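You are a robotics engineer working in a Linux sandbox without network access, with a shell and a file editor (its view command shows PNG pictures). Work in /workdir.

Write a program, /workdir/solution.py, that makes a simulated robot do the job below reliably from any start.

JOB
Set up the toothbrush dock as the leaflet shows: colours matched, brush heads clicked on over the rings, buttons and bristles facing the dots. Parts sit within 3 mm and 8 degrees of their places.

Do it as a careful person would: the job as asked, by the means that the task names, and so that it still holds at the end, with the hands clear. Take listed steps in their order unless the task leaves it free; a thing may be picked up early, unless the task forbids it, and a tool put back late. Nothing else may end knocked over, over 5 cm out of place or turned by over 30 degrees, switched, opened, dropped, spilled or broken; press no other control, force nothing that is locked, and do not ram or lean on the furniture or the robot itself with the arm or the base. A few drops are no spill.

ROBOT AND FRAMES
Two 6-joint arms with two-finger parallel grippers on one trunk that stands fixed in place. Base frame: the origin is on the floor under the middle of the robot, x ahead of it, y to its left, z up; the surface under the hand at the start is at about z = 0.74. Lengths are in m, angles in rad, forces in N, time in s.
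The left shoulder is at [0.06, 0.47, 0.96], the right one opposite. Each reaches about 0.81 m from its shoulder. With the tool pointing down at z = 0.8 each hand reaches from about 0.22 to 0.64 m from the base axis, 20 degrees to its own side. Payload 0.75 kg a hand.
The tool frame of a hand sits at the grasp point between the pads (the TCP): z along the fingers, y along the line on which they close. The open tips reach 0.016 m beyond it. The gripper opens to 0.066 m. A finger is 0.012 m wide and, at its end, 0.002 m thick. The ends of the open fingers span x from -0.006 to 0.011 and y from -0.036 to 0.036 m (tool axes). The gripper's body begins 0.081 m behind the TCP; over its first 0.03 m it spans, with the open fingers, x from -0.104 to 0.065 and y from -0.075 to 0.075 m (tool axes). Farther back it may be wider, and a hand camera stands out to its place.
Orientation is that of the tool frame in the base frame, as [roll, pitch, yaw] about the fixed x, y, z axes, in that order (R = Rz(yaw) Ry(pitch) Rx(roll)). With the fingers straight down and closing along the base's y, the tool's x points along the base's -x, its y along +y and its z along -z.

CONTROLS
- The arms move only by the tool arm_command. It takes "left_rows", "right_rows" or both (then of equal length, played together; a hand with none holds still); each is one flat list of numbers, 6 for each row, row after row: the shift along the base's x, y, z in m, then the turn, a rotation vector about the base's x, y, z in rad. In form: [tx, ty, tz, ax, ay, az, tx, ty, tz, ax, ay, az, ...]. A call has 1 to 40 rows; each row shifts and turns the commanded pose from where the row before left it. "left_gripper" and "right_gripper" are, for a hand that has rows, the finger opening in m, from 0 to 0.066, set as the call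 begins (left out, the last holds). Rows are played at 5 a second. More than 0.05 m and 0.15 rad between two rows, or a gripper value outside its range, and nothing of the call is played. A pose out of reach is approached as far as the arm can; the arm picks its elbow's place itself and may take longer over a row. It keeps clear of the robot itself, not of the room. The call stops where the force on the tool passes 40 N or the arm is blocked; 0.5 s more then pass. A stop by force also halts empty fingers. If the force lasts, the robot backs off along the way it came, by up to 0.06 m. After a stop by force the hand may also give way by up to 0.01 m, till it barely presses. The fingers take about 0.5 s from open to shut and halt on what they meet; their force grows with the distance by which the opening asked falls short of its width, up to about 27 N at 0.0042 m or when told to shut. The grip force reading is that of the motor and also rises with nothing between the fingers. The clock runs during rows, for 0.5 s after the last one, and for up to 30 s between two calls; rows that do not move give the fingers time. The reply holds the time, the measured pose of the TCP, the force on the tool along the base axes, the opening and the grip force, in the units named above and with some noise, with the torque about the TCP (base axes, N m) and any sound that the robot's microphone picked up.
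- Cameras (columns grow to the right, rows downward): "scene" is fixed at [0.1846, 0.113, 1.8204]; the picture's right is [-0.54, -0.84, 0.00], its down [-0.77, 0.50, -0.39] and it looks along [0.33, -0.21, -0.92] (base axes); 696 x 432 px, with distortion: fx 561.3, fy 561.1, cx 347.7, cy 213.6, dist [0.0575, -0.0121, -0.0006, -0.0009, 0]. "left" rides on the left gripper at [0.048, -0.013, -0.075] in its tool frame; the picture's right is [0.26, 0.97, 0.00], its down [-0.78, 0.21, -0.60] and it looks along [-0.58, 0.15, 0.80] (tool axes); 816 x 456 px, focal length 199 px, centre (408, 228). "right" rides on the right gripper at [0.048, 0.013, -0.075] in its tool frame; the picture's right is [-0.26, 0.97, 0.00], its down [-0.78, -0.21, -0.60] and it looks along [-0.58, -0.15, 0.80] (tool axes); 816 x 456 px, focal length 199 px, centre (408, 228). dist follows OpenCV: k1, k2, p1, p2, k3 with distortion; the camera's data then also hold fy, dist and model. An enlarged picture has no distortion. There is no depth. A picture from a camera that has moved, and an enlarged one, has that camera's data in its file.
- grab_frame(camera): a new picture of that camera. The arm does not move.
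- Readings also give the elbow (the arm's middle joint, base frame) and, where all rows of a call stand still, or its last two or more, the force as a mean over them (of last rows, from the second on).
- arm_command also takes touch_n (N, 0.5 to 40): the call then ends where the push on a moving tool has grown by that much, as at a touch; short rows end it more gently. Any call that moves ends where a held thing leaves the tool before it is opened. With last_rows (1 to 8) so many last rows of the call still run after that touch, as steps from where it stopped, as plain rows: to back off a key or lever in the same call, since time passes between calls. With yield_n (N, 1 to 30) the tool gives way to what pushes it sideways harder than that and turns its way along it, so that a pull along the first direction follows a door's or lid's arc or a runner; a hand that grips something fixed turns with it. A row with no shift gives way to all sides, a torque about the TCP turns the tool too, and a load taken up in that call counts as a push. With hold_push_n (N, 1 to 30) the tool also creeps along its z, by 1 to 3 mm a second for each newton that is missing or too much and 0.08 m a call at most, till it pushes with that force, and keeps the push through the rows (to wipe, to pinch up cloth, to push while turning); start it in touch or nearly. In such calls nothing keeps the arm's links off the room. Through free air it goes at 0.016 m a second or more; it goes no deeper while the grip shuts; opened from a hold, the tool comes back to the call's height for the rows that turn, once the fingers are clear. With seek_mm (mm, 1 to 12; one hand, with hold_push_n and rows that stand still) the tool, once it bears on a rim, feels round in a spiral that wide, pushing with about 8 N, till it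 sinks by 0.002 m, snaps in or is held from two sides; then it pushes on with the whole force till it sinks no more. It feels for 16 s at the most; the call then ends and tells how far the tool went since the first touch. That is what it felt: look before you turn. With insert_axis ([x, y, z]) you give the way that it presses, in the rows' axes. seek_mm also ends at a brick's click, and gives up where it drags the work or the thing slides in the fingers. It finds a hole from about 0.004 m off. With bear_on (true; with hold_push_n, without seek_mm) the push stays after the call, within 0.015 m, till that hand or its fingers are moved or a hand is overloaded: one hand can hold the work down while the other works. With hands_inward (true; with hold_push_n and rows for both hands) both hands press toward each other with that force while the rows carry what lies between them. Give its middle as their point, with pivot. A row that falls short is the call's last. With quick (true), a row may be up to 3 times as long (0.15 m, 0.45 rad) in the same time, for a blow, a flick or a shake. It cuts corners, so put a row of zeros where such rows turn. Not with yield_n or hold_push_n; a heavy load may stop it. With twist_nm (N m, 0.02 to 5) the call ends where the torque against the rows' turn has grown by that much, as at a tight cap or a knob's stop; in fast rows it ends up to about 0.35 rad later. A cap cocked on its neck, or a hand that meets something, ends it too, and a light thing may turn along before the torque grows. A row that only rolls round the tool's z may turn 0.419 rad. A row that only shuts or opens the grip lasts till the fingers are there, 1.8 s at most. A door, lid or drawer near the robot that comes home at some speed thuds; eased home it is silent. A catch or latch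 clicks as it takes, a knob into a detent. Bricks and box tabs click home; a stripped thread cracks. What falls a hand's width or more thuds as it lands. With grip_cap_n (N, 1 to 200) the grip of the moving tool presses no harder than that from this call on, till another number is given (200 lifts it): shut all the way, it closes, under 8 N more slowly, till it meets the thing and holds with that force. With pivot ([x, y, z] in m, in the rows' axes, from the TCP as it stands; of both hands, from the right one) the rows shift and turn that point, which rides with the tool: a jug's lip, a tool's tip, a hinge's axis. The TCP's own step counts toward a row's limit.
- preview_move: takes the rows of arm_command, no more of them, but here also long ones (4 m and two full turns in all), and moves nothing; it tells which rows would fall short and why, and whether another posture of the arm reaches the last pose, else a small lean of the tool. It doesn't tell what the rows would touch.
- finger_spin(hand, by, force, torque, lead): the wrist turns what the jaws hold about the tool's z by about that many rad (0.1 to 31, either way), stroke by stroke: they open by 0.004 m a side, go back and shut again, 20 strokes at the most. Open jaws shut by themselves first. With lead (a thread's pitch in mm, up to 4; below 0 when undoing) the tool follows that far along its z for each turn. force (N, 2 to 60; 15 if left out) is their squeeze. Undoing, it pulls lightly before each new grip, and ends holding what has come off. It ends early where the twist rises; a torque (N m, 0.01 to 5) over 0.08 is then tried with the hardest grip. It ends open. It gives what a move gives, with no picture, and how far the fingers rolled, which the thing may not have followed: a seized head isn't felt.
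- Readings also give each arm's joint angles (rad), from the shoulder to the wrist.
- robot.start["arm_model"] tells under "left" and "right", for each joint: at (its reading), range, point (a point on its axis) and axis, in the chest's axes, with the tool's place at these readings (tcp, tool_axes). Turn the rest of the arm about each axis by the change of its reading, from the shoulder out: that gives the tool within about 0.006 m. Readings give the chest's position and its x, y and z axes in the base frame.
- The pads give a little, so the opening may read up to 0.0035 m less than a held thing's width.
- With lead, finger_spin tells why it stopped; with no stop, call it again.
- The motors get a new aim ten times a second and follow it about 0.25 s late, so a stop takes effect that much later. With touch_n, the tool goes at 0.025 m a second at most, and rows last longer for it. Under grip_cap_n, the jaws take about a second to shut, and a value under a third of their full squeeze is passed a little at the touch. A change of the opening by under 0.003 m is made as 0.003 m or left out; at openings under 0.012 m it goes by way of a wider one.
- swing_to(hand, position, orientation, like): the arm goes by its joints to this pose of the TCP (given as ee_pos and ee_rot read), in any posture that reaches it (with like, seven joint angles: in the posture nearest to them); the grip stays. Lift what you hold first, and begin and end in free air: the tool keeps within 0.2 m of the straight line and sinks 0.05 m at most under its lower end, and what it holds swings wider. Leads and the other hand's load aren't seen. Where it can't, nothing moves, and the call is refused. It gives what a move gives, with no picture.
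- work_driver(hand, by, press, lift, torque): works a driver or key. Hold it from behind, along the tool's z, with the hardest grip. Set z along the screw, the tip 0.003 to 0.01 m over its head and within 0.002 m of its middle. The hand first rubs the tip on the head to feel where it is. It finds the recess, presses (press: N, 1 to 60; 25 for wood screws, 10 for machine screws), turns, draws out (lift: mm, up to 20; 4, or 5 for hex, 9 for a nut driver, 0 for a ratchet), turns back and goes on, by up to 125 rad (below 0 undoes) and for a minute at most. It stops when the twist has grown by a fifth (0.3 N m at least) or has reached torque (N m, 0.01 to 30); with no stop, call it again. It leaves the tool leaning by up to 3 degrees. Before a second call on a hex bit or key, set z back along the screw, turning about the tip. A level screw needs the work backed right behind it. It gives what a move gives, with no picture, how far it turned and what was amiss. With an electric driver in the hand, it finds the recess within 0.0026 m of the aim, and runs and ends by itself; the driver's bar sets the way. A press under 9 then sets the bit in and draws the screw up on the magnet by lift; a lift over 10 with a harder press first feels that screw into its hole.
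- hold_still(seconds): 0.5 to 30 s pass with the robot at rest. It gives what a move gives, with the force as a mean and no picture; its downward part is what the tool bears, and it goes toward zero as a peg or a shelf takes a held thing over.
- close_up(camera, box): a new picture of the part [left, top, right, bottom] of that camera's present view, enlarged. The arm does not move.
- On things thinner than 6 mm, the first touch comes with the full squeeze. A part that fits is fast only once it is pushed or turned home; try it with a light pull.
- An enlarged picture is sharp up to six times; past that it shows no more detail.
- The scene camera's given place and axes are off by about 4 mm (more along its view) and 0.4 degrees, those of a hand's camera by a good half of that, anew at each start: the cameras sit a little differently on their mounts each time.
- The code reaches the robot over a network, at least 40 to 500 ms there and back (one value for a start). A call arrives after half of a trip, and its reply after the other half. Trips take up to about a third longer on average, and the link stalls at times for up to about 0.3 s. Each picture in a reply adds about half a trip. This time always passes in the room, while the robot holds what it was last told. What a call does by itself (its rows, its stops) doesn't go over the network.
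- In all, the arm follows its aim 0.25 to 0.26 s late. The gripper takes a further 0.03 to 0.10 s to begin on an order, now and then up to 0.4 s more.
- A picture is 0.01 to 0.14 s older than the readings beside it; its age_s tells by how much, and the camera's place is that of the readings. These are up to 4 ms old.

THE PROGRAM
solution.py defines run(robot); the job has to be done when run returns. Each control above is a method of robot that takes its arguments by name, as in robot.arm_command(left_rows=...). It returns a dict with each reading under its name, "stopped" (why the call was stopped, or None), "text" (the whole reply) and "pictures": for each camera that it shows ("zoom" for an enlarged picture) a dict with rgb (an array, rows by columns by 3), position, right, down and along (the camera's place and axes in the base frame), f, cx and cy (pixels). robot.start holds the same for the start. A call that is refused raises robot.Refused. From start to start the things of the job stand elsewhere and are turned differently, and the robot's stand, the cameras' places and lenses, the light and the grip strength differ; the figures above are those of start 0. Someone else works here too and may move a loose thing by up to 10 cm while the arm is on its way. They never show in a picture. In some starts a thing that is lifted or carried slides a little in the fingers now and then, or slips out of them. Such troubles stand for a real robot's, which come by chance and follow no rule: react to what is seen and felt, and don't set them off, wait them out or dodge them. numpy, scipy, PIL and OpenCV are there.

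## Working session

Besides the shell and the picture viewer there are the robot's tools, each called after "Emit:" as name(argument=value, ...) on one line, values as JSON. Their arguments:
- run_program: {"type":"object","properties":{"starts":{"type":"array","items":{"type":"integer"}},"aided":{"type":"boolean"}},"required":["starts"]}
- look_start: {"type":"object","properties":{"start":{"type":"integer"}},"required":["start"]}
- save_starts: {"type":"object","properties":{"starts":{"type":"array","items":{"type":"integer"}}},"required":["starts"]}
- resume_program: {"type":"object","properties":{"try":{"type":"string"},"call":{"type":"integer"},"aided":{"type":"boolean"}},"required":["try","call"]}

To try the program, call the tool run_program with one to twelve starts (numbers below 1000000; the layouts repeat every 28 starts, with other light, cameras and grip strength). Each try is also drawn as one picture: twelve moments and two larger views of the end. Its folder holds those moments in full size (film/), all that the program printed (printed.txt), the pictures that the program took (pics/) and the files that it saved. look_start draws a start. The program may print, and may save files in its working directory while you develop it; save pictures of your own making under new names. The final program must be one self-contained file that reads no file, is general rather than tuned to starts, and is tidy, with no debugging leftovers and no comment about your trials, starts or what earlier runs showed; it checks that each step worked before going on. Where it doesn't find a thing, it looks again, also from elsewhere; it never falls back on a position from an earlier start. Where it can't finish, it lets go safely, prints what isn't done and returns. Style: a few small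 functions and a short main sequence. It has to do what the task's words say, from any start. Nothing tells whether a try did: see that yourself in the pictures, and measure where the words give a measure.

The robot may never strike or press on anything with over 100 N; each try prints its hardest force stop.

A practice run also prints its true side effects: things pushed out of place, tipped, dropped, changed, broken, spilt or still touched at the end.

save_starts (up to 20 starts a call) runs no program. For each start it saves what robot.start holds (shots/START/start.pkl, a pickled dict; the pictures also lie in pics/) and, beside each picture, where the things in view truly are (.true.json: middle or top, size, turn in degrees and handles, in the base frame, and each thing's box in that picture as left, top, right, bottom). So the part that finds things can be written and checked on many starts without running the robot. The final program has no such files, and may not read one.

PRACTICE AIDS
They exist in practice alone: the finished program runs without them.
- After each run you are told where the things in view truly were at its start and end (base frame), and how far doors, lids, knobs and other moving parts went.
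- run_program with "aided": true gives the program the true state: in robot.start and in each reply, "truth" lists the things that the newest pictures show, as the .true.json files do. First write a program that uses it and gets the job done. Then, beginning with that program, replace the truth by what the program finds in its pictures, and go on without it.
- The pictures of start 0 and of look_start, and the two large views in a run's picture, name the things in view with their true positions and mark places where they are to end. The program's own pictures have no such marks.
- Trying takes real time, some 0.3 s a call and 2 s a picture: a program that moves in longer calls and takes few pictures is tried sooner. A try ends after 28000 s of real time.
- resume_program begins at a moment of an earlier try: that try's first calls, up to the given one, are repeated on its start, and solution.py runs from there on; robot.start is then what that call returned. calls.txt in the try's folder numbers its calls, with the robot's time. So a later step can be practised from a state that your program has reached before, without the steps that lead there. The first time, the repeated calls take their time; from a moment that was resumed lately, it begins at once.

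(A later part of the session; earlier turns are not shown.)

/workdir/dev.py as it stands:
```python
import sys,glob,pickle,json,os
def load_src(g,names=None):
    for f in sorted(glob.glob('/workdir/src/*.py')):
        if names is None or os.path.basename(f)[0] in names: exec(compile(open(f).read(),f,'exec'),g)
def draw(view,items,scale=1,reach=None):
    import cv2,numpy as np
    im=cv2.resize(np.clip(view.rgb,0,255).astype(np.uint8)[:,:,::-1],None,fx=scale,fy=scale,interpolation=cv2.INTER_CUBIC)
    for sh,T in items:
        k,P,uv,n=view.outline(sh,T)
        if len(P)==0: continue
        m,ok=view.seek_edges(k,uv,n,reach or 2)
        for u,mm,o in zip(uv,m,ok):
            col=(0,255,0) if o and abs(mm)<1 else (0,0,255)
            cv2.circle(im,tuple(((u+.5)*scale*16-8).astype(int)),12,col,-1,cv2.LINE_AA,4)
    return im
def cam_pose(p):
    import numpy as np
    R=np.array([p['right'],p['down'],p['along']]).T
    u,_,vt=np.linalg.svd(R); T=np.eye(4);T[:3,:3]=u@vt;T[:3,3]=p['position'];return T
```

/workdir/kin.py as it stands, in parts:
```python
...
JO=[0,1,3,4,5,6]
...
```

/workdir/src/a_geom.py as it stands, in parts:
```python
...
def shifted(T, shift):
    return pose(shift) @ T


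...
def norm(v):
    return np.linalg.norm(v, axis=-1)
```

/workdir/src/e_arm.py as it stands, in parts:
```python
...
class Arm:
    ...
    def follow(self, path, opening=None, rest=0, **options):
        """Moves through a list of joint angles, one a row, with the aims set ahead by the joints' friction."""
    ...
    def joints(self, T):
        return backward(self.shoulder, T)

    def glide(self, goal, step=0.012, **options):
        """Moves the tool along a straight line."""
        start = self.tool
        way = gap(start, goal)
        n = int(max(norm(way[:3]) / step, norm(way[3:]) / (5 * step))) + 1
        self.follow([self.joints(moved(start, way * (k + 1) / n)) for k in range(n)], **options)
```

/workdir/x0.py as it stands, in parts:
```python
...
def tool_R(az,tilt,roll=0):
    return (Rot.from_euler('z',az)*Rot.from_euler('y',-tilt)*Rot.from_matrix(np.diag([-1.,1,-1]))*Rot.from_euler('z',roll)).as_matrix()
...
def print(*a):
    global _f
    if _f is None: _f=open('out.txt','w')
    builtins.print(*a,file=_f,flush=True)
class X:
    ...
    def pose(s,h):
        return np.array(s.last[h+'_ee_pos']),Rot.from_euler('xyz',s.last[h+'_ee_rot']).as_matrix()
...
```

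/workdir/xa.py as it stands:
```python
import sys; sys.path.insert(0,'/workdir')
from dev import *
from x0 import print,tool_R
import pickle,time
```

```bash
cd /workdir && python3 -c "
import pickle,numpy as np
np.set_printoptions(precision=1,suppress=True,linewidth=190,formatter={'float':lambda v:'%3.0f'%v})
from kin import *
rec=pickle.load(open('runs/011_start27/rec.pkl','rb'))
c=np.zeros(6); r0=rec[0][2]
for i,(tag,s,r) in enumerate(rec):
    c=c+s
    print(tag,'%3.0f'%(c.sum()*1e3),*[str((np.array(r[h+'_joint angles'])-r0[h+'_joint angles'])[JO]*1e3)+' '+' '.join('%4.1f'%v for v in (np.array(r[h+'_ee_pos'])-r0[h+'_ee_pos'])*1e3) for h in ('left','right')])
"
```

```text
0   0 [  0   0   0   0   0   0]  0.0  0.0  0.0 [  0   0   0   0   0   0]  0.0  0.0  0.0
s0   2 [ -2   0   2   0   0  -1] -0.2  0.3  0.2 [  0   2   2   0   0   0]  0.0 -0.2 -0.4
s0   4 [ -4   0   2   0   0  -5]  0.4  1.1  0.3 [  0   2   2   0   0   0] -0.1 -0.2 -0.4
s0   6 [ -4   0   2   0   0  -5]  0.5  1.2  0.5 [  0   2   2   0   0   1] -0.2 -0.2 -0.7
s0   8 [ -5  -2   2  -2   1  -1]  0.8  2.2  0.6 [  0   2   2   5  -1  -6] -0.5  0.7 -0.9
s0  10 [ -7  -2   0  -2   3  -1]  1.0  2.4  0.9 [  2   2   2   8  -3  -9] -0.9  1.2 -1.0
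s0  12 [ -9  -2   0  -2   3  -1]  1.7  3.6  1.0 [  3   4   2   8  -5  -9] -1.8  1.7 -1.0
s0  14 [-12  -2   0  -2   3  -3]  2.5  4.6  1.3 [  5   4   4   8  -5  -7] -2.9  2.3 -1.5
s0  16 [-12  -2   0  -2   3  -3]  2.5  4.7  1.5 [  9   4   4   8  -7  -4] -4.4  3.4 -1.8
s0  18 [-18  -3   0   1   3  -3]  3.2  5.9  1.8 [  9   5   6   8  -3  -6] -4.8  2.8 -3.0
s0  20 [-21  -3   0   3   5  -3]  4.0  7.1  1.8 [ 10   5   4   8  -3  -6] -5.7  3.5 -2.8
s0  18 [-21  -3   0   3   3  -3]  4.0  7.2  2.0 [ 10   5   4   5  -3  -4] -5.3  3.2 -2.9
s0  16 [-21  -3   0   1   3  -3]  4.1  7.3  2.0 [ 10   5   4   5  -3  -4] -5.3  3.2 -3.1
s0  14 [-18  -3   0   1   3  -1]  3.5  6.6  2.1 [ 10   5   4   5  -3  -4] -5.3  3.2 -3.2
s0  12 [-18  -3   0   1   3  -1]  3.5  6.6  2.3 [ 10   5   4   5  -3  -6] -5.2  3.2 -3.3
s0  10 [-14  -5   0   1   3  -1]  2.3  4.9  2.3 [  9   7   4   7  -3  -7] -4.2  2.7 -3.5
s0   8 [-11  -5   0   0   3  -1]  1.6  4.1  2.3 [  5   7   4   8  -3  -7] -3.5  2.0 -3.9
s0   6 [ -9  -5   0   0   3   2]  1.0  3.4  2.3 [  3   7   6  10  -5  -9] -2.6  1.4 -3.8
s0   4 [ -9  -5   0   0   1  -1]  1.0  3.2  2.5 [  2   7   6   5  -5  -4] -1.6  0.5 -4.1
s0   2 [ -5  -5   0   0   1  -1]  0.3  2.2  2.9 [  2   7   6   5  -5  -4] -1.1  0.1 -4.3
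s0   0 [ -2  -5   2  -2   1   0] -0.6  1.0  2.6 [ -4   7   6   5  -5  -6]  0.8 -1.3 -4.7
e0   0 [  1  -7   2   3   0  -3] -1.9 -1.1  3.0 [-10   7   6   8  -5  -7]  3.5 -2.8 -4.5
e0   0 [ -2  -7   2   5   5  -8] -1.8  0.7  3.1 [-10   7   6  10  -5 -11]  3.5 -2.8 -4.6
e0   1 [  1  -7   0   0   5  -3] -2.1 -0.2  3.3 [-10   9   6  10  -5 -11]  3.4 -2.8 -4.8
e0   2 [  1  -7   0   1   5  -3] -2.1 -0.4  3.5 [-10   9   6  10  -5  -7]  3.5 -2.9 -5.0
e0   3 [ -2  -9   0   5   3  -8] -1.1  0.8  3.7 [ -5   9   6   1  -3  -2]  1.9 -2.1 -5.0
e0   4 [ -2  -9   0   1   5  -5] -1.0  1.3  4.0 [ -7   9   6   8  -3  -6]  1.7 -1.9 -5.1
e0   5 [ -5  -9   0   1  10 -10] -0.9  2.9  3.8 [ -2   9   6   5  -8  -4]  0.7 -0.6 -5.6
e0   6 [ -4  -9  -1   1   7  -3] -0.8  1.9  4.7 [ -4   9   6   3  -7  -2]  1.4 -1.1 -5.7
e0   3 [ -5  -9  -1   7   7 -10] -0.8  1.6  4.9 [ -5   9   6   5  -7  -4]  1.5 -1.3 -5.8
e0   0 [  0 -10   0   3   1  -3] -1.9 -0.4  5.0 [-10  11   6   7  -5  -6]  4.2 -3.4 -5.9
s2   2 [  0 -10   0   3   1  -3] -1.9 -0.3  5.0 [-10  11   6   7  -5  -6]  3.9 -3.1 -5.9
s2   4 [  0 -10   0   3   1  -3] -1.9 -0.2  4.9 [ -9  11   6   7  -5  -6]  3.4 -3.1 -6.1
s2   6 [  0 -10   6   3   0  -3] -1.8  0.3  3.4 [ -9  11   7   7  -5  -6]  3.1 -3.3 -6.5
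s2   8 [  0 -10   6   0   5  -3] -2.6  1.7  3.0 [ -7  11   7   1  -7   0]  2.6 -3.4 -7.1
s2  10 [  0 -10   6   0   8  -3] -2.9  1.9  3.0 [ -7  11  16   1 -10   0]  1.7 -4.3 -9.4
s2  12 [  0 -10   6   0   7  -3] -2.8  1.8  3.0 [ -7  11  16  10 -10 -14]  0.6 -3.8 -9.7
s2  14 [  0 -10   7   0   3  -3] -2.4  1.4  3.1 [ -7  11  18  12 -10 -14]  0.4 -3.9 -10.1
s2  16 [  0 -10   7   1   5  -3] -3.3  1.8  2.2 [ -7  11  20  12 -10 -14]  0.0 -4.7 -11.1
s2  18 [  0 -10   9   1   5  -3] -3.4  1.8  2.1 [ -7  11  23   3 -10  -2]  0.4 -6.0 -11.9
s2  20 [  0 -10   9   1   5  -3] -3.5  1.9  1.9 [ -7  11  27   3 -14  -2]  0.3 -6.1 -13.1
s2  22 [  0 -10  13   1   5  -3] -3.6  2.1  1.0 [ -7  11  28  10  -7 -14] -1.8 -7.2 -14.5
s2  24 [  0 -10  13   3   5  -3] -3.8  2.0  0.8 [ -7  11  28   7  -7 -11] -1.5 -7.5 -14.7
s2  26 [  0 -10  14   3   5  -3] -3.9  2.1  0.6 [ -7  11  30   7 -10 -11] -1.4 -7.7 -15.2
s2  28 [ -2 -10  20   3   3  -5] -4.8  2.8 -1.5 [ -7  11  34  10 -10 -13] -2.4 -7.9 -16.2
s2  30 [ -2 -12  21   5   1  -5] -4.8  2.9 -2.2 [ -7  11  34  10 -10 -13] -2.5 -8.0 -16.3
s2  32 [ -2 -12  23   5   1  -5] -5.0  3.0 -2.3 [ -7  11  37  12 -10 -14] -3.1 -8.7 -17.3
s2  30 [ -2 -12  23   5   1  -5] -5.1  3.2 -2.5 [ -7  11  37   7 -10 -13] -2.8 -9.1 -17.5
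s2  28 [ -2 -12  23   5   5  -7] -5.6  3.6 -2.9 [ -7  12  37   7  -7 -13] -3.1 -9.8 -17.7
s2  26 [ -2 -12  23   3   5  -7] -5.3  3.9 -2.8 [ -7  12  37   7  -3 -11] -3.3 -10.0 -17.7
s2  24 [ -2 -12  23   3   5  -7] -5.3  3.9 -2.7 [ -7  12  28   7   2  -7] -2.7 -8.7 -15.4
s2  22 [ -2 -12  20   3   7  -7] -5.2  3.7 -1.6 [ -7  12  28   7   2  -6] -2.6 -8.6 -15.4
s2  20 [ -2 -12  16   3  10  -7] -4.8  3.7 -0.2 [ -7  12  28   8  -5  -6] -1.9 -7.2 -14.7
s2  18 [ -2 -12  14   3  12  -7] -4.7  3.6  0.2 [ -7  12  28   8  -5  -6] -1.8 -7.2 -14.6
s2  16 [ -2 -12  13   1   3  -7] -3.4  2.7  0.9 [ -7  12  27   8  -5  -6] -1.7 -7.1 -14.5
s2  14 [ -2 -12  13   1   3  -5] -3.5  2.3  1.0 [ -7  12  27   8  -5  -6] -1.1 -7.0 -14.1
s2  12 [ -2 -12  13   1   3  -5] -3.6  2.3  1.1 [ -7  12  23   8  -3  -6] -0.9 -6.2 -12.9
s2  10 [ -2 -12  11   1   7  -5] -3.7  2.6  1.6 [ -7  12  20   8  -1  -6] -0.7 -5.9 -12.1
s2   8 [ -2 -12  11   1   8  -5] -3.6  2.5  2.0 [ -5  12  18   0  -3   0]  0.0 -5.7 -12.0
s2   6 [  0 -12   9   0   8  -5] -3.7  2.4  2.2 [ -5  12  18   0  -3   0]  0.0 -5.6 -11.8
s2   4 [ -2 -12   7   5   7  -5] -3.8  1.6  2.9 [ -5  12  18   0  -5   0]  0.2 -5.3 -11.5
s2   2 [  0 -12   7   3   5  -5] -3.3  1.4  3.3 [ -5  12  16   0  -5   0]  0.3 -4.8 -11.1
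s2   0 [ -2 -12   6   3   5  -5] -3.0  1.0  4.3 [ -5  12  14   0  -5   0]  0.6 -4.3 -10.2
e2   0 [ -4 -12  -3   3   5  -7] -0.8  0.9  7.3 [ -5  12   0   3  -7  -4]  2.7 -0.7 -5.6
e2   0 [ -4 -12  -7   1   3  -7]  0.1  0.5  9.1 [ -5  12  -5   5  -3  -6]  3.2  0.3 -3.6
e2   1 [ -4 -12  -1   1   1  -7] -0.6  0.8  6.9 [ -5  12 -10   5  -5  -6]  4.2  1.4 -2.0
e2   2 [ -4 -14   0   1   1  -7] -0.8  1.0  6.6 [ -5  12   4   7  -7  -6]  2.2 -0.8 -6.5
e2   3 [ -4 -14  -5   1   1  -7]  0.0  0.2  8.6 [ -5  14   2   7  -8  -6]  2.6 -0.3 -6.1
e2   4 [ -2 -14  -5   1   1  -5] -0.5  0.1  8.1 [ -5  14   2   5  -8  -6]  2.4 -0.9 -6.7
e2   5 [ -2 -14  -5   1   7  -5] -1.2  0.6  7.9 [ -5  14   6   5  -7  -6]  1.7 -1.7 -7.8
e2   6 [ -2 -14  -1   1   5  -5] -1.6  0.9  7.1 [ -5  14   9   7  -7  -7]  1.4 -2.6 -8.7
e2   3 [  0 -14  -5   1   3  -5] -0.9  0.2  8.3 [ -5  14  11   7  -7  -7]  1.0 -2.8 -9.1
e2   0 [  0 -14 -14   1   3  -5]  0.3 -1.2 11.5 [ -5  14   0   7  -7  -9]  2.8  0.0 -5.6
s3   2 [  0 -14 -12   1   3  -5]  0.2 -1.1 11.2 [ -5  14   0   7  -7  -9]  2.6 -0.3 -6.1
s3   4 [  0 -14 -12   1   3  -5]  0.0 -0.6 10.8 [ -5  14   2   7  -7  -2]  2.2 -0.6 -6.6
s3   6 [  0 -14 -10   1   5  -5] -0.2 -0.4 10.0 [ -5  14   4   7  -8   0]  2.0 -0.7 -6.8
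s3   8 [  0 -14  -5  -2   3  -5] -0.6  0.9  8.4 [ -5  14   4   7  -8   0]  1.9 -0.7 -6.9
s3  10 [ -2 -14  -3  -2   3  -5] -0.7  1.0  8.3 [ -5  14   4  10  -7   0]  1.5 -0.5 -6.8
s3  12 [ -2 -14  -3  -2   3  -5] -0.5  1.4  8.1 [ -5  14   4  10  -7   0]  1.4 -0.5 -6.8
s3  14 [ -2 -14  -3  -4   3  -5] -0.1  1.7  7.9 [ -5  14   4  10  -7   0]  1.4 -0.4 -6.9
s3  16 [ -2 -14  -3  -4   3  -5] -0.1  1.8  7.9 [ -5  14   4  26  -7  -7] -0.2  0.9 -6.6
s3  18 [ -2 -14  -3 -18   3  -5]  1.1  3.5  7.8 [ -5  14   4  26  -7  -7] -0.2  0.9 -6.7
s3  20 [ -2 -14  -1 -18   3  -5]  1.1  3.5  7.7 [ -5  14   4  26  -7  -7] -0.2  0.8 -6.8
s3  22 [ -2 -14  -1 -18   3  -5]  1.0  3.5  7.6 [ -5  14   4  26  -7  -7] -0.2  0.7 -6.8
s3  24 [ -2 -14  -1 -18   3  -5]  0.9  3.6  7.5 [ -5  14   4  26  -7  -7] -0.2  0.7 -6.9
s3  22 [ -2 -14  -1 -18   5  -5]  0.7  3.7  7.4 [ -5  14   4  26  -7  -7] -0.3  0.7 -7.0
s3  20 [ -2 -14  -1 -18   5  -5]  0.7  3.7  7.5 [ -5  14   4  26  -7  -7] -0.3  0.6 -7.1
s3  18 [ -2 -14  -1 -18   5  -5]  0.7  3.6  7.6 [ -5  14   4  26  -7  -7] -0.3  0.6 -7.1
s3  16 [ -2 -14  -1 -16   5  -5]  0.4  3.2  7.5 [ -5  14   4  26  -7  -7] -0.2  0.6 -7.1
s3  14 [ -2 -14  -1 -16   5  -5]  0.3  3.2  7.5 [ -5  14   4  24  -7  -7]  0.3  0.5 -7.1
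s3  12 [ -2 -14  -1 -16   5  -5]  0.3  3.2  7.4 [ -5  14   4  22  -8  -7]  0.4  0.2 -7.4
s3  10 [ -2 -14  -1 -16   5  -5]  0.2  3.2  7.3 [ -5  14   4  22  -8  -7]  0.4  0.1 -7.5
s3   8 [ -2 -14  -1 -14   5  -5] -0.1  2.9  7.3 [ -5  14   6  21  -8  -7]  0.6 -0.2 -7.8
s3   6 [ -2 -14  -1  -2   5  -7] -1.3  1.4  7.5 [ -5  14   6  19  -8  -7]  0.4 -0.4 -8.0
s3   4 [ -2 -14  -1  -2   5  -7] -1.3  1.4  7.5 [ -5  14   6  15  -8  -7]  0.8 -0.7 -8.2
s3   2 [ -2 -16  -1   0   5  -7] -1.3  1.4  7.5 [ -5  14   6  15  -8  -7]  0.8 -0.8 -8.3
s3   0 [ -2 -16  -1   0   5  -7] -1.3  1.4  7.5 [ -5  14   6  12  -8  -7]  1.3 -1.0 -8.3
e3   0 [ -2 -16  -1   7   5  -7] -2.1  0.3  7.6 [ -5  16   6   0  -5  -2]  2.6 -2.9 -8.8
e3   0 [ -2 -16  -1   5   3  -7] -1.6  0.3  7.8 [ -5  16   6   0  -5  -4]  2.6 -2.8 -8.6
e3   1 [ -2 -16  -1   3   3  -7] -1.6  0.6  7.6 [ -5  16   6   0  -8  -6]  2.9 -2.4 -8.5
e3   2 [ -2 -16  -1   8   3  -7] -1.9  0.1  7.6 [ -5  16   6  12  -5 -11]  1.2 -1.4 -8.5
e3   3 [ -2 -16   0   1   1  -8] -1.2  1.0  7.5 [ -5  16   4   7  -3  -6]  1.8 -2.2 -8.4
e3   4 [  0 -16   0  -2   1   4] -1.6  0.5  7.3 [ -5  16   4   8  -7  -2]  2.0 -1.5 -8.0
e3   5 [  0 -16   2  -2   0   2] -1.4  0.7  7.1 [ -5  16   6   3  -5  -6]  2.2 -2.1 -8.4
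e3   6 [  0 -16   2   1   1   2] -2.2  0.6  6.6 [ -5  16   4  10  -7  -7]  1.5 -1.3 -8.0
e3   3 [  0 -16   2  -2   1   2] -1.7  1.1  6.7 [ -5  16   4  10  -7  -7]  1.6 -1.4 -8.0
e3   0 [  0 -16   2   1   3   2] -2.2  0.7  6.8 [ -5  16   4   3  -7  -6]  2.3 -1.7 -8.3
s4   2 [  0 -16   2   1   3   2] -2.1  0.7  6.9 [ -5  16   6   5  -8  -6]  2.1 -1.7 -8.4
s4   4 [  0 -16   0   1   3   2] -2.0  0.6  7.1 [ -5  16   6   8  -3  -6]  1.3 -2.4 -8.9
s4   6 [  0 -16   0   1   3   2] -2.0  0.6  7.2 [ -5  16   6   8  -3  -6]  1.3 -2.3 -8.8
s4   8 [  0 -16   0   1   3   2] -1.9  0.7  7.2 [ -5  16   6   8  -3  -6]  1.4 -2.3 -8.7
s4  10 [  0 -16   0   1   3   2] -2.0  0.8  7.1 [ -5  16   6   8  -3  -7]  1.2 -2.3 -8.8
s4  12 [ -2 -16   2   3   7   0] -2.4  1.0  6.8 [ -5  16   6   5   2  -6]  1.2 -3.1 -9.2
s4  14 [ -2 -16   2   3   7   0] -2.5  1.1  6.7 [ -5  16   6   5   2  -4]  1.2 -3.1 -9.2
s4  16 [ -2 -16   2   0  15   0] -3.7  3.1  6.1 [ -5  16   6   5   2  -4]  1.1 -3.1 -9.2
s4  18 [ -2 -16   2   0  21   0] -4.4  3.6  5.9 [ -5  16   6   5   2  -4]  1.0 -3.1 -9.3
s4  20 [ -2 -16   0   0  21   0] -4.3  3.6  6.0 [ -5  16   6   7   2  -4]  0.5 -3.0 -9.5
s4  22 [ -2 -16   0   0  21   0] -4.3  3.6  6.0 [ -5  16   7   5   4  -2]  0.3 -4.0 -10.2
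s4  24 [ -2 -16   2   0  21   0] -4.4  3.6  6.0 [ -5  16   7   1   6   0]  0.2 -4.5 -10.4
s4  22 [ -2 -16   2   0  21   0] -4.5  3.6  5.9 [ -5  16   9   1   6   0]  0.1 -4.5 -10.5
s4  20 [ -2 -16   2   0  21   0] -4.5  3.5  5.8 [ -5  16   9   1   6   0] -0.1 -4.5 -10.6
s4  18 [ -2 -16   2   0  21   0] -4.5  3.5  5.8 [ -5  16   9   1   6   0] -0.4 -4.8 -10.7
s4  16 [ -2 -16   2   0  21   0] -4.5  3.5  6.0 [ -5  16   9   1   7   0] -0.4 -4.8 -10.7
s4  14 [ -2 -16   0   0  22   0] -4.4  3.4  6.3 [ -5  16   9   3   7   0] -0.6 -4.6 -10.5
s4  12 [ -2 -16   0  -2  22   0] -3.9  3.6  6.4 [ -5  16   9   3   7   0] -0.5 -4.5 -10.4
s4  10 [  0 -16  -1   0  14   0] -3.0  2.2  6.9 [ -5  16   7   3   7   0] -0.4 -4.3 -10.2
s4   8 [  0 -16   0   1  12   0] -2.9  1.8  7.0 [ -5  16   7   5   0  -2]  0.4 -3.0 -9.5
s4   6 [  0 -16   0   1  12   0] -2.9  1.9  6.9 [ -5  16   7   5   0  -2]  0.4 -3.0 -9.6
s4   4 [ -2 -16   0   1  10   0] -2.9  1.9  6.9 [ -5  16   7   5   0  -2]  0.5 -2.9 -9.5
s4   2 [ -2 -16   0   1  10   0] -2.8  1.8  6.9 [ -5  16   7   5   0  -2]  0.5 -2.9 -9.4
s4   0 [  0 -16   2   0  -2   0] -1.2  0.9  7.2 [ -5  16   7   7  -3  -4]  0.7 -2.2 -9.0
e4   0 [  0 -16   2   1   0   0] -1.6  0.8  7.1 [ -5  16   7   3 -15  -4]  2.8 -1.1 -8.4
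e4   0 [ -2 -16   4   1  -9   0] -0.2 -0.1  7.6 [ -5  16   7   1 -17  -2]  3.2 -1.0 -8.3
e4   1 [ -2 -16   4   1  -7   0] -0.5  0.4  7.3 [ -5  16   7   3 -14   0]  2.5 -1.5 -8.7
e4   2 [ -2 -16   4   1  -4   0] -1.3  0.6  7.1 [ -5  16   9   0 -14   3]  2.4 -1.8 -9.1
e4   3 [ -2 -16   4   1  -6   0] -1.1  0.5  7.3 [ -5  14   9   5  -8  -2]  1.4 -2.2 -9.2
e4   4 [ -2 -16   4   3   1   0] -2.0  1.1  6.6 [ -5  14   7   7  -3  -6]  0.4 -2.8 -9.6
e4   5 [ -2 -16   4   1  -2  -1] -1.5  1.1  6.9 [ -7  14   7   8  -5 -11]  1.4 -2.5 -9.1
e4   6 [ -2 -16   4   1  -2  -1] -1.1  0.9  7.0 [ -7  14   7   5  -5  -6]  1.8 -2.9 -9.1
e4   3 [ -2 -16   4   1  -4  -1] -0.8  0.6  7.2 [ -7  14  11   7  -8  -6]  1.8 -2.8 -10.1
e4   0 [ -2 -16   2   3  -6  -1] -0.6  0.5  7.5 [ -7  14  11  10 -17  -7]  2.3 -1.3 -9.2
```

```bash
cd /workdir && cat > solution.py <<'EOF'
exec(open('/workdir/xa.py').read()); load_src(globals(),'ae')
np.set_printoptions(precision=1,suppress=True,linewidth=190,formatter={'float':lambda v:'%5.1f'%v})
f0=friction; W=[0.]
def friction(q):
    s,w=f0(q); w[[0,3,4,5]]=W[0]; return s,w
def run(robot):
    L,R=Arm(robot,'left'),Arm(robot,'right'); rng=np.random.default_rng(1)
    L.glide(pose([.3,.45,1.1],tool_R(0,0)),step=.03)
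    rec=[]
    R.glide(pose([.35,-.1,1.05],tool_R(0,0)),step=.03)
    for trial in range(24):
        mode=trial%3
        W[0]=(1.5e-3,1e-9,1e-9)[mode]; gain=(1,1,.6)[mode]
        G=pose([rng.uniform(.33,.40),rng.uniform(-.08,.05),0.91],tool_R(rng.uniform(.7,1.5),rng.uniform(15,30)*DEG))
        R.glide(shifted(G,[0,0,.05]),step=.03)
        R.glide(shifted(G,[0,0,.016])); out=[]
        for it,z in enumerate((.010,.006,.003,0,-.003,-.006,None)):
            e=gap(R.tool,G); out.append(e)
            print(trial,mode,it,e*1e3,R.miss*1e3,R.slack*1e3)
            if z is None: break
            R.follow([R.joints(shifted(R.tool,[e[0]*gain,e[1]*gain,e[2]+z]))])
        rec.append((mode,out))
    pickle.dump(rec,open('rec.pkl','wb'))
EOF
```

```text
(no output)
```

Emit:
run_program(starts=[27], aided=true)

```text
start 27: the program ran to its end; ended at 226 s after 194 calls; force stops 0; side effects: none; picture: runs/012_start27/film.png
truly, at the start (base frame, m): toothbrush dock middle [0.424, -0.041, 0.761], turned -137.0 degrees; teal toothbrush handle middle [0.429, 0.311, 0.82], turned -78.0 degrees; teal marker ring middle [0.556, -0.453, 0.749], turned -153.0 degrees; pink toothbrush handle middle [0.52, 0.217, 0.82], turned -78.0 degrees; pink marker ring middle [0.416, -0.5, 0.744], turned 35.0 degrees; blue toothbrush handle middle [0.451, 0.203, 0.82], turned -78.0 degrees; blue marker ring middle [0.48, -0.237, 0.744], turned 98.0 degrees; yellow toothbrush handle middle [0.498, 0.325, 0.82], turned -78.0 degrees; yellow marker ring middle [0.434, -0.336, 0.749], turned 130.0 degrees; rinse beaker middle [0.634, -0.192, 0.781], turned 41.0 degrees; sand timer middle [0.427, 0.254, 0.785], turned 30.0 degrees; brush head middle [0.468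, -0.299, 0.785], turned -90.0 degrees; brush head middle [0.468, -0.343, 0.785], turned -90.0 degrees; brush head middle [0.468, -0.387, 0.785], turned -90.0 degrees; brush head middle [0.468, -0.431, 0.785], turned -90.0 degrees; brush head tray middle [0.465, -0.365, 0.749], turned -90.0 degrees
truly, at the end (base frame, m): toothbrush dock middle [0.424, -0.041, 0.761], turned -137.0 degrees; teal toothbrush handle middle [0.429, 0.311, 0.82], turned -78.0 degrees; teal marker ring middle [0.556, -0.453, 0.749], turned -153.0 degrees; pink toothbrush handle middle [0.52, 0.217, 0.82], turned -78.0 degrees; pink marker ring middle [0.416, -0.5, 0.744], turned 35.0 degrees; blue toothbrush handle middle [0.451, 0.203, 0.82], turned -78.0 degrees; blue marker ring middle [0.48, -0.237, 0.744], turned 98.0 degrees; yellow toothbrush handle middle [0.498, 0.325, 0.82], turned -78.0 degrees; yellow marker ring middle [0.434, -0.336, 0.749], turned 130.0 degrees; rinse beaker middle [0.634, -0.192, 0.781], turned 41.0 degrees; sand timer middle [0.427, 0.254, 0.785], turned 30.0 degrees; brush head middle [0.468, -0.299, 0.785], turned -90.0 degrees; brush head middle [0.468, -0.343, 0.785], turned -90.0 degrees; brush head middle [0.468, -0.387, 0.785], turned -90.0 degrees; brush head middle [0.468, -0.431, 0.785], turned -90.0 degrees; brush head tray middle [0.465, -0.365, 0.749], turned -90.0 degrees
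```

```bash
cd /workdir; head -21 runs/012_start27/out.txt; python3 -c "
import pickle,numpy as np
np.set_printoptions(precision=2,suppress=True,linewidth=190)
rec=pickle.load(open('runs/012_start27/rec.pkl','rb'))
for m in range(3):
    E=np.array([o for k,o in rec if k==m])*1e3
    print(m); print(np.linalg.norm(E[:,:,:2],axis=2)); print('rms',np.sqrt((E[:,:,:2]**2).sum(2).mean(0)),'z',E[:,:,2].mean(0),E[:,:,2].std(0),'rot',np.sqrt((E[:,:,3:]**2).sum(2).mean(0)))
"
```

```text
0 0 0 [  1.3  -1.1 -15.3  -2.4   1.6  -7.6] [ -2.1   0.2  -3.7  -2.2   7.2   5.6] [ -1.5  21.2   9.9  -1.5  -1.5   1.5]
0 0 1 [  0.4  -0.0 -10.3  -2.3   1.7  -5.5] [ -1.2   0.7  -0.2   2.3  -1.1  -4.3] [ -1.5  21.2   9.9   0.8  -1.5  -1.5]
0 0 2 [ -1.4   0.1  -6.4  -2.3   1.7  -5.5] [  2.5  -1.7   4.4  -2.1  -2.2   3.9] [  1.0  21.3   9.9  -1.5  -1.5   1.5]
0 0 3 [ -1.1   1.2  -2.1  -2.4   1.6  -3.6] [  2.7   0.6  -4.3  -0.0   3.8   0.2] [  1.5  21.3   9.8  -1.5  -1.5   1.5]
0 0 4 [ -0.9   1.7   0.5   1.8   0.2  -0.5] [  2.2   0.6  -1.5   0.9  -3.6  -0.6] [  1.5  21.3   8.4  -0.6  -1.5   1.5]
0 0 5 [ -1.2  -0.8   0.6  -6.7   4.4  -4.0] [  2.1   3.2  -0.4  -3.0   7.4   6.1] [  1.5  21.3  -9.8  -1.5  -1.5   1.5]
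0 0 6 [  0.2   0.9   6.9  -4.7   4.9  -3.1] [ -0.3   1.1  -4.8   3.2   1.9  -3.0] [  1.2  21.3   9.8  -1.5  -1.5   1.5]
1 1 0 [  1.2   1.6 -15.3  12.0  -5.9 -12.7] [  0.8  -2.4   4.6  -0.2 -17.4  11.1] [ -0.0  19.8   9.5   0.0  -0.0  -0.0]
1 1 1 [ -0.7  -0.2 -10.6  10.0  -5.5  -9.7] [  0.9   0.2   1.3  -0.3   0.6  -2.1] [  0.0  19.9  -8.1  -0.0  -0.0  -0.0]
1 1 2 [  0.3   0.6  -5.7   9.0 -10.1  -7.5] [  1.6   1.0  -2.7  -4.8  -0.4   1.0] [  0.0  19.9   9.4   0.0  -0.0   0.0]
1 1 3 [  0.0   1.0  -1.4  15.5 -13.4  -5.2] [  0.5  -2.7   0.5   2.9  -4.4  -3.9] [  0.0  19.9   9.4   0.0  -0.0  -0.0]
1 1 4 [ -1.2  -0.8  -1.0   8.4  -8.1  -4.8] [  1.0   1.7  -1.2  -1.4   8.1   2.7] [  0.0  20.0  -9.4  -0.0  -0.0   0.0]
1 1 5 [ -0.5   0.3   1.8   9.2  -9.2  -3.1] [  1.2   0.9   3.1   0.5  -5.1  -1.7] [  0.0  19.9   9.4   0.0  -0.0  -0.0]
1 1 6 [ -0.5   0.1   5.7  12.9 -11.0  -2.5] [  0.6  -2.2   5.7   2.2  -7.3  -2.4] [  0.0  20.0   9.3   0.0  -0.0  -0.0]
2 2 0 [  2.2   2.4 -16.8   2.9  -7.1   3.6] [  0.8   7.8  -7.9  -1.5  -6.3  -4.0] [ -0.0  18.5   9.3   0.0  -0.0  -0.0]
2 2 1 [  1.0   1.4  -9.4   2.9  -7.1   5.6] [  0.2   0.6  -3.1   0.2   2.8  -1.4] [  0.0  18.6   9.2   0.0  -0.0  -0.0]
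2 2 2 [  0.3   1.1  -4.7   6.2 -10.0   5.9] [  0.9  -2.8   0.8   0.4  -2.4  -0.0] [  0.0  18.7   9.2   0.0  -0.0  -0.0]
2 2 3 [  0.5   1.3  -2.5   8.1 -14.3   6.4] [  1.5  -0.1  -0.8  -2.2  -3.7   1.2] [  0.0  18.7   8.3  -0.0  -0.0   0.0]
2 2 4 [ -0.3   0.9   0.4  10.5 -13.1   5.1] [  0.6  -1.2   1.0   2.7  -0.9   0.5] [  0.0  18.8   9.1   0.0  -0.0   0.0]
2 2 5 [ -1.2   0.3   3.4  10.5 -13.1   7.1] [  1.5  -2.7   2.8   0.3  -0.0  -0.7] [  0.0  18.8   9.1   0.0  -0.0  -0.0]
2 2 6 [ -2.2  -0.6   4.0   5.0  -6.8   9.0] [  1.1   1.8   2.6   0.8   4.1  -0.2] [  0.0  18.8   9.1   0.0  -0.0  -0.0]
0
[[1.75 0.43 1.37 1.58 1.88 1.44 0.89]
 [2.26 1.47 0.84 1.21 1.57 2.45 1.77]
 [2.53 1.31 0.24 1.53 1.19 0.47 0.89]
 [3.39 1.36 1.04 0.36 0.38 0.45 0.65]
 [1.5  0.29 0.29 0.77 0.29 0.71 0.16]
 [2.04 0.95 0.3  0.89 1.12 1.28 0.18]
 [1.76 0.15 0.25 0.64 0.9  1.26 1.22]
 [1.59 0.74 0.27 0.82 0.98 0.9  1.66]]
rms [2.18 0.97 0.71 1.05 1.15 1.28 1.09] z [-16.34 -10.17  -5.58  -3.01   0.39   2.31   6.32] [1.33 0.53 1.01 0.91 0.67 1.29 1.17] rot [10.11 10.54 11.82 10.4  11.23  9.03 10.37]
1
[[2.04 0.69 0.71 1.03 1.4  0.58 0.49]
 [1.01 1.01 1.15 1.22 0.65 0.87 0.58]
 [1.8  0.67 0.51 0.39 0.45 1.25 2.33]
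 [1.61 0.4  0.48 0.24 0.2  0.39 0.26]
 [1.96 0.7  0.94 2.37 3.1  0.66 1.14]
 [2.76 1.61 1.27 0.75 1.6  1.24 0.17]
 [2.12 1.97 1.41 2.23 1.33 1.93 2.03]
 [1.45 0.38 0.53 0.55 0.56 0.49 0.4 ]]
rms [1.91 1.07 0.94 1.33 1.45 1.05 1.21] z [-16.06 -10.28  -4.87  -3.01   0.65   2.2    6.24] [1.46 0.87 1.33 1.73 1.17 1.51 1.61] rot [11.33 11.05 11.76 12.46 13.5  12.53 12.5 ]
2
[[3.22 1.69 1.12 1.37 0.94 1.26 2.31]
 [1.25 0.73 1.58 1.3  1.31 1.17 1.02]
 [1.44 1.19 0.81 0.8  0.89 1.11 1.02]
 [0.52 0.35 0.64 0.41 1.02 0.39 0.71]
 [1.58 0.81 0.5  0.24 0.39 0.27 0.68]
 [1.83 0.96 1.01 1.19 1.33 0.35 0.68]
 [1.89 1.29 0.5  0.77 0.8  0.71 0.88]
 [3.33 1.44 0.17 0.35 0.36 0.15 0.6 ]]
rms [2.09 1.13 0.89 0.91 0.94 0.79 1.12] z [-17.5   -9.5   -5.82  -3.21   0.26   3.34   6.01] [1.5  0.46 0.46 0.65 0.46 0.38 1.05] rot [ 9.69 10.03 11.32 10.94 10.92 11.69 10.77]
```

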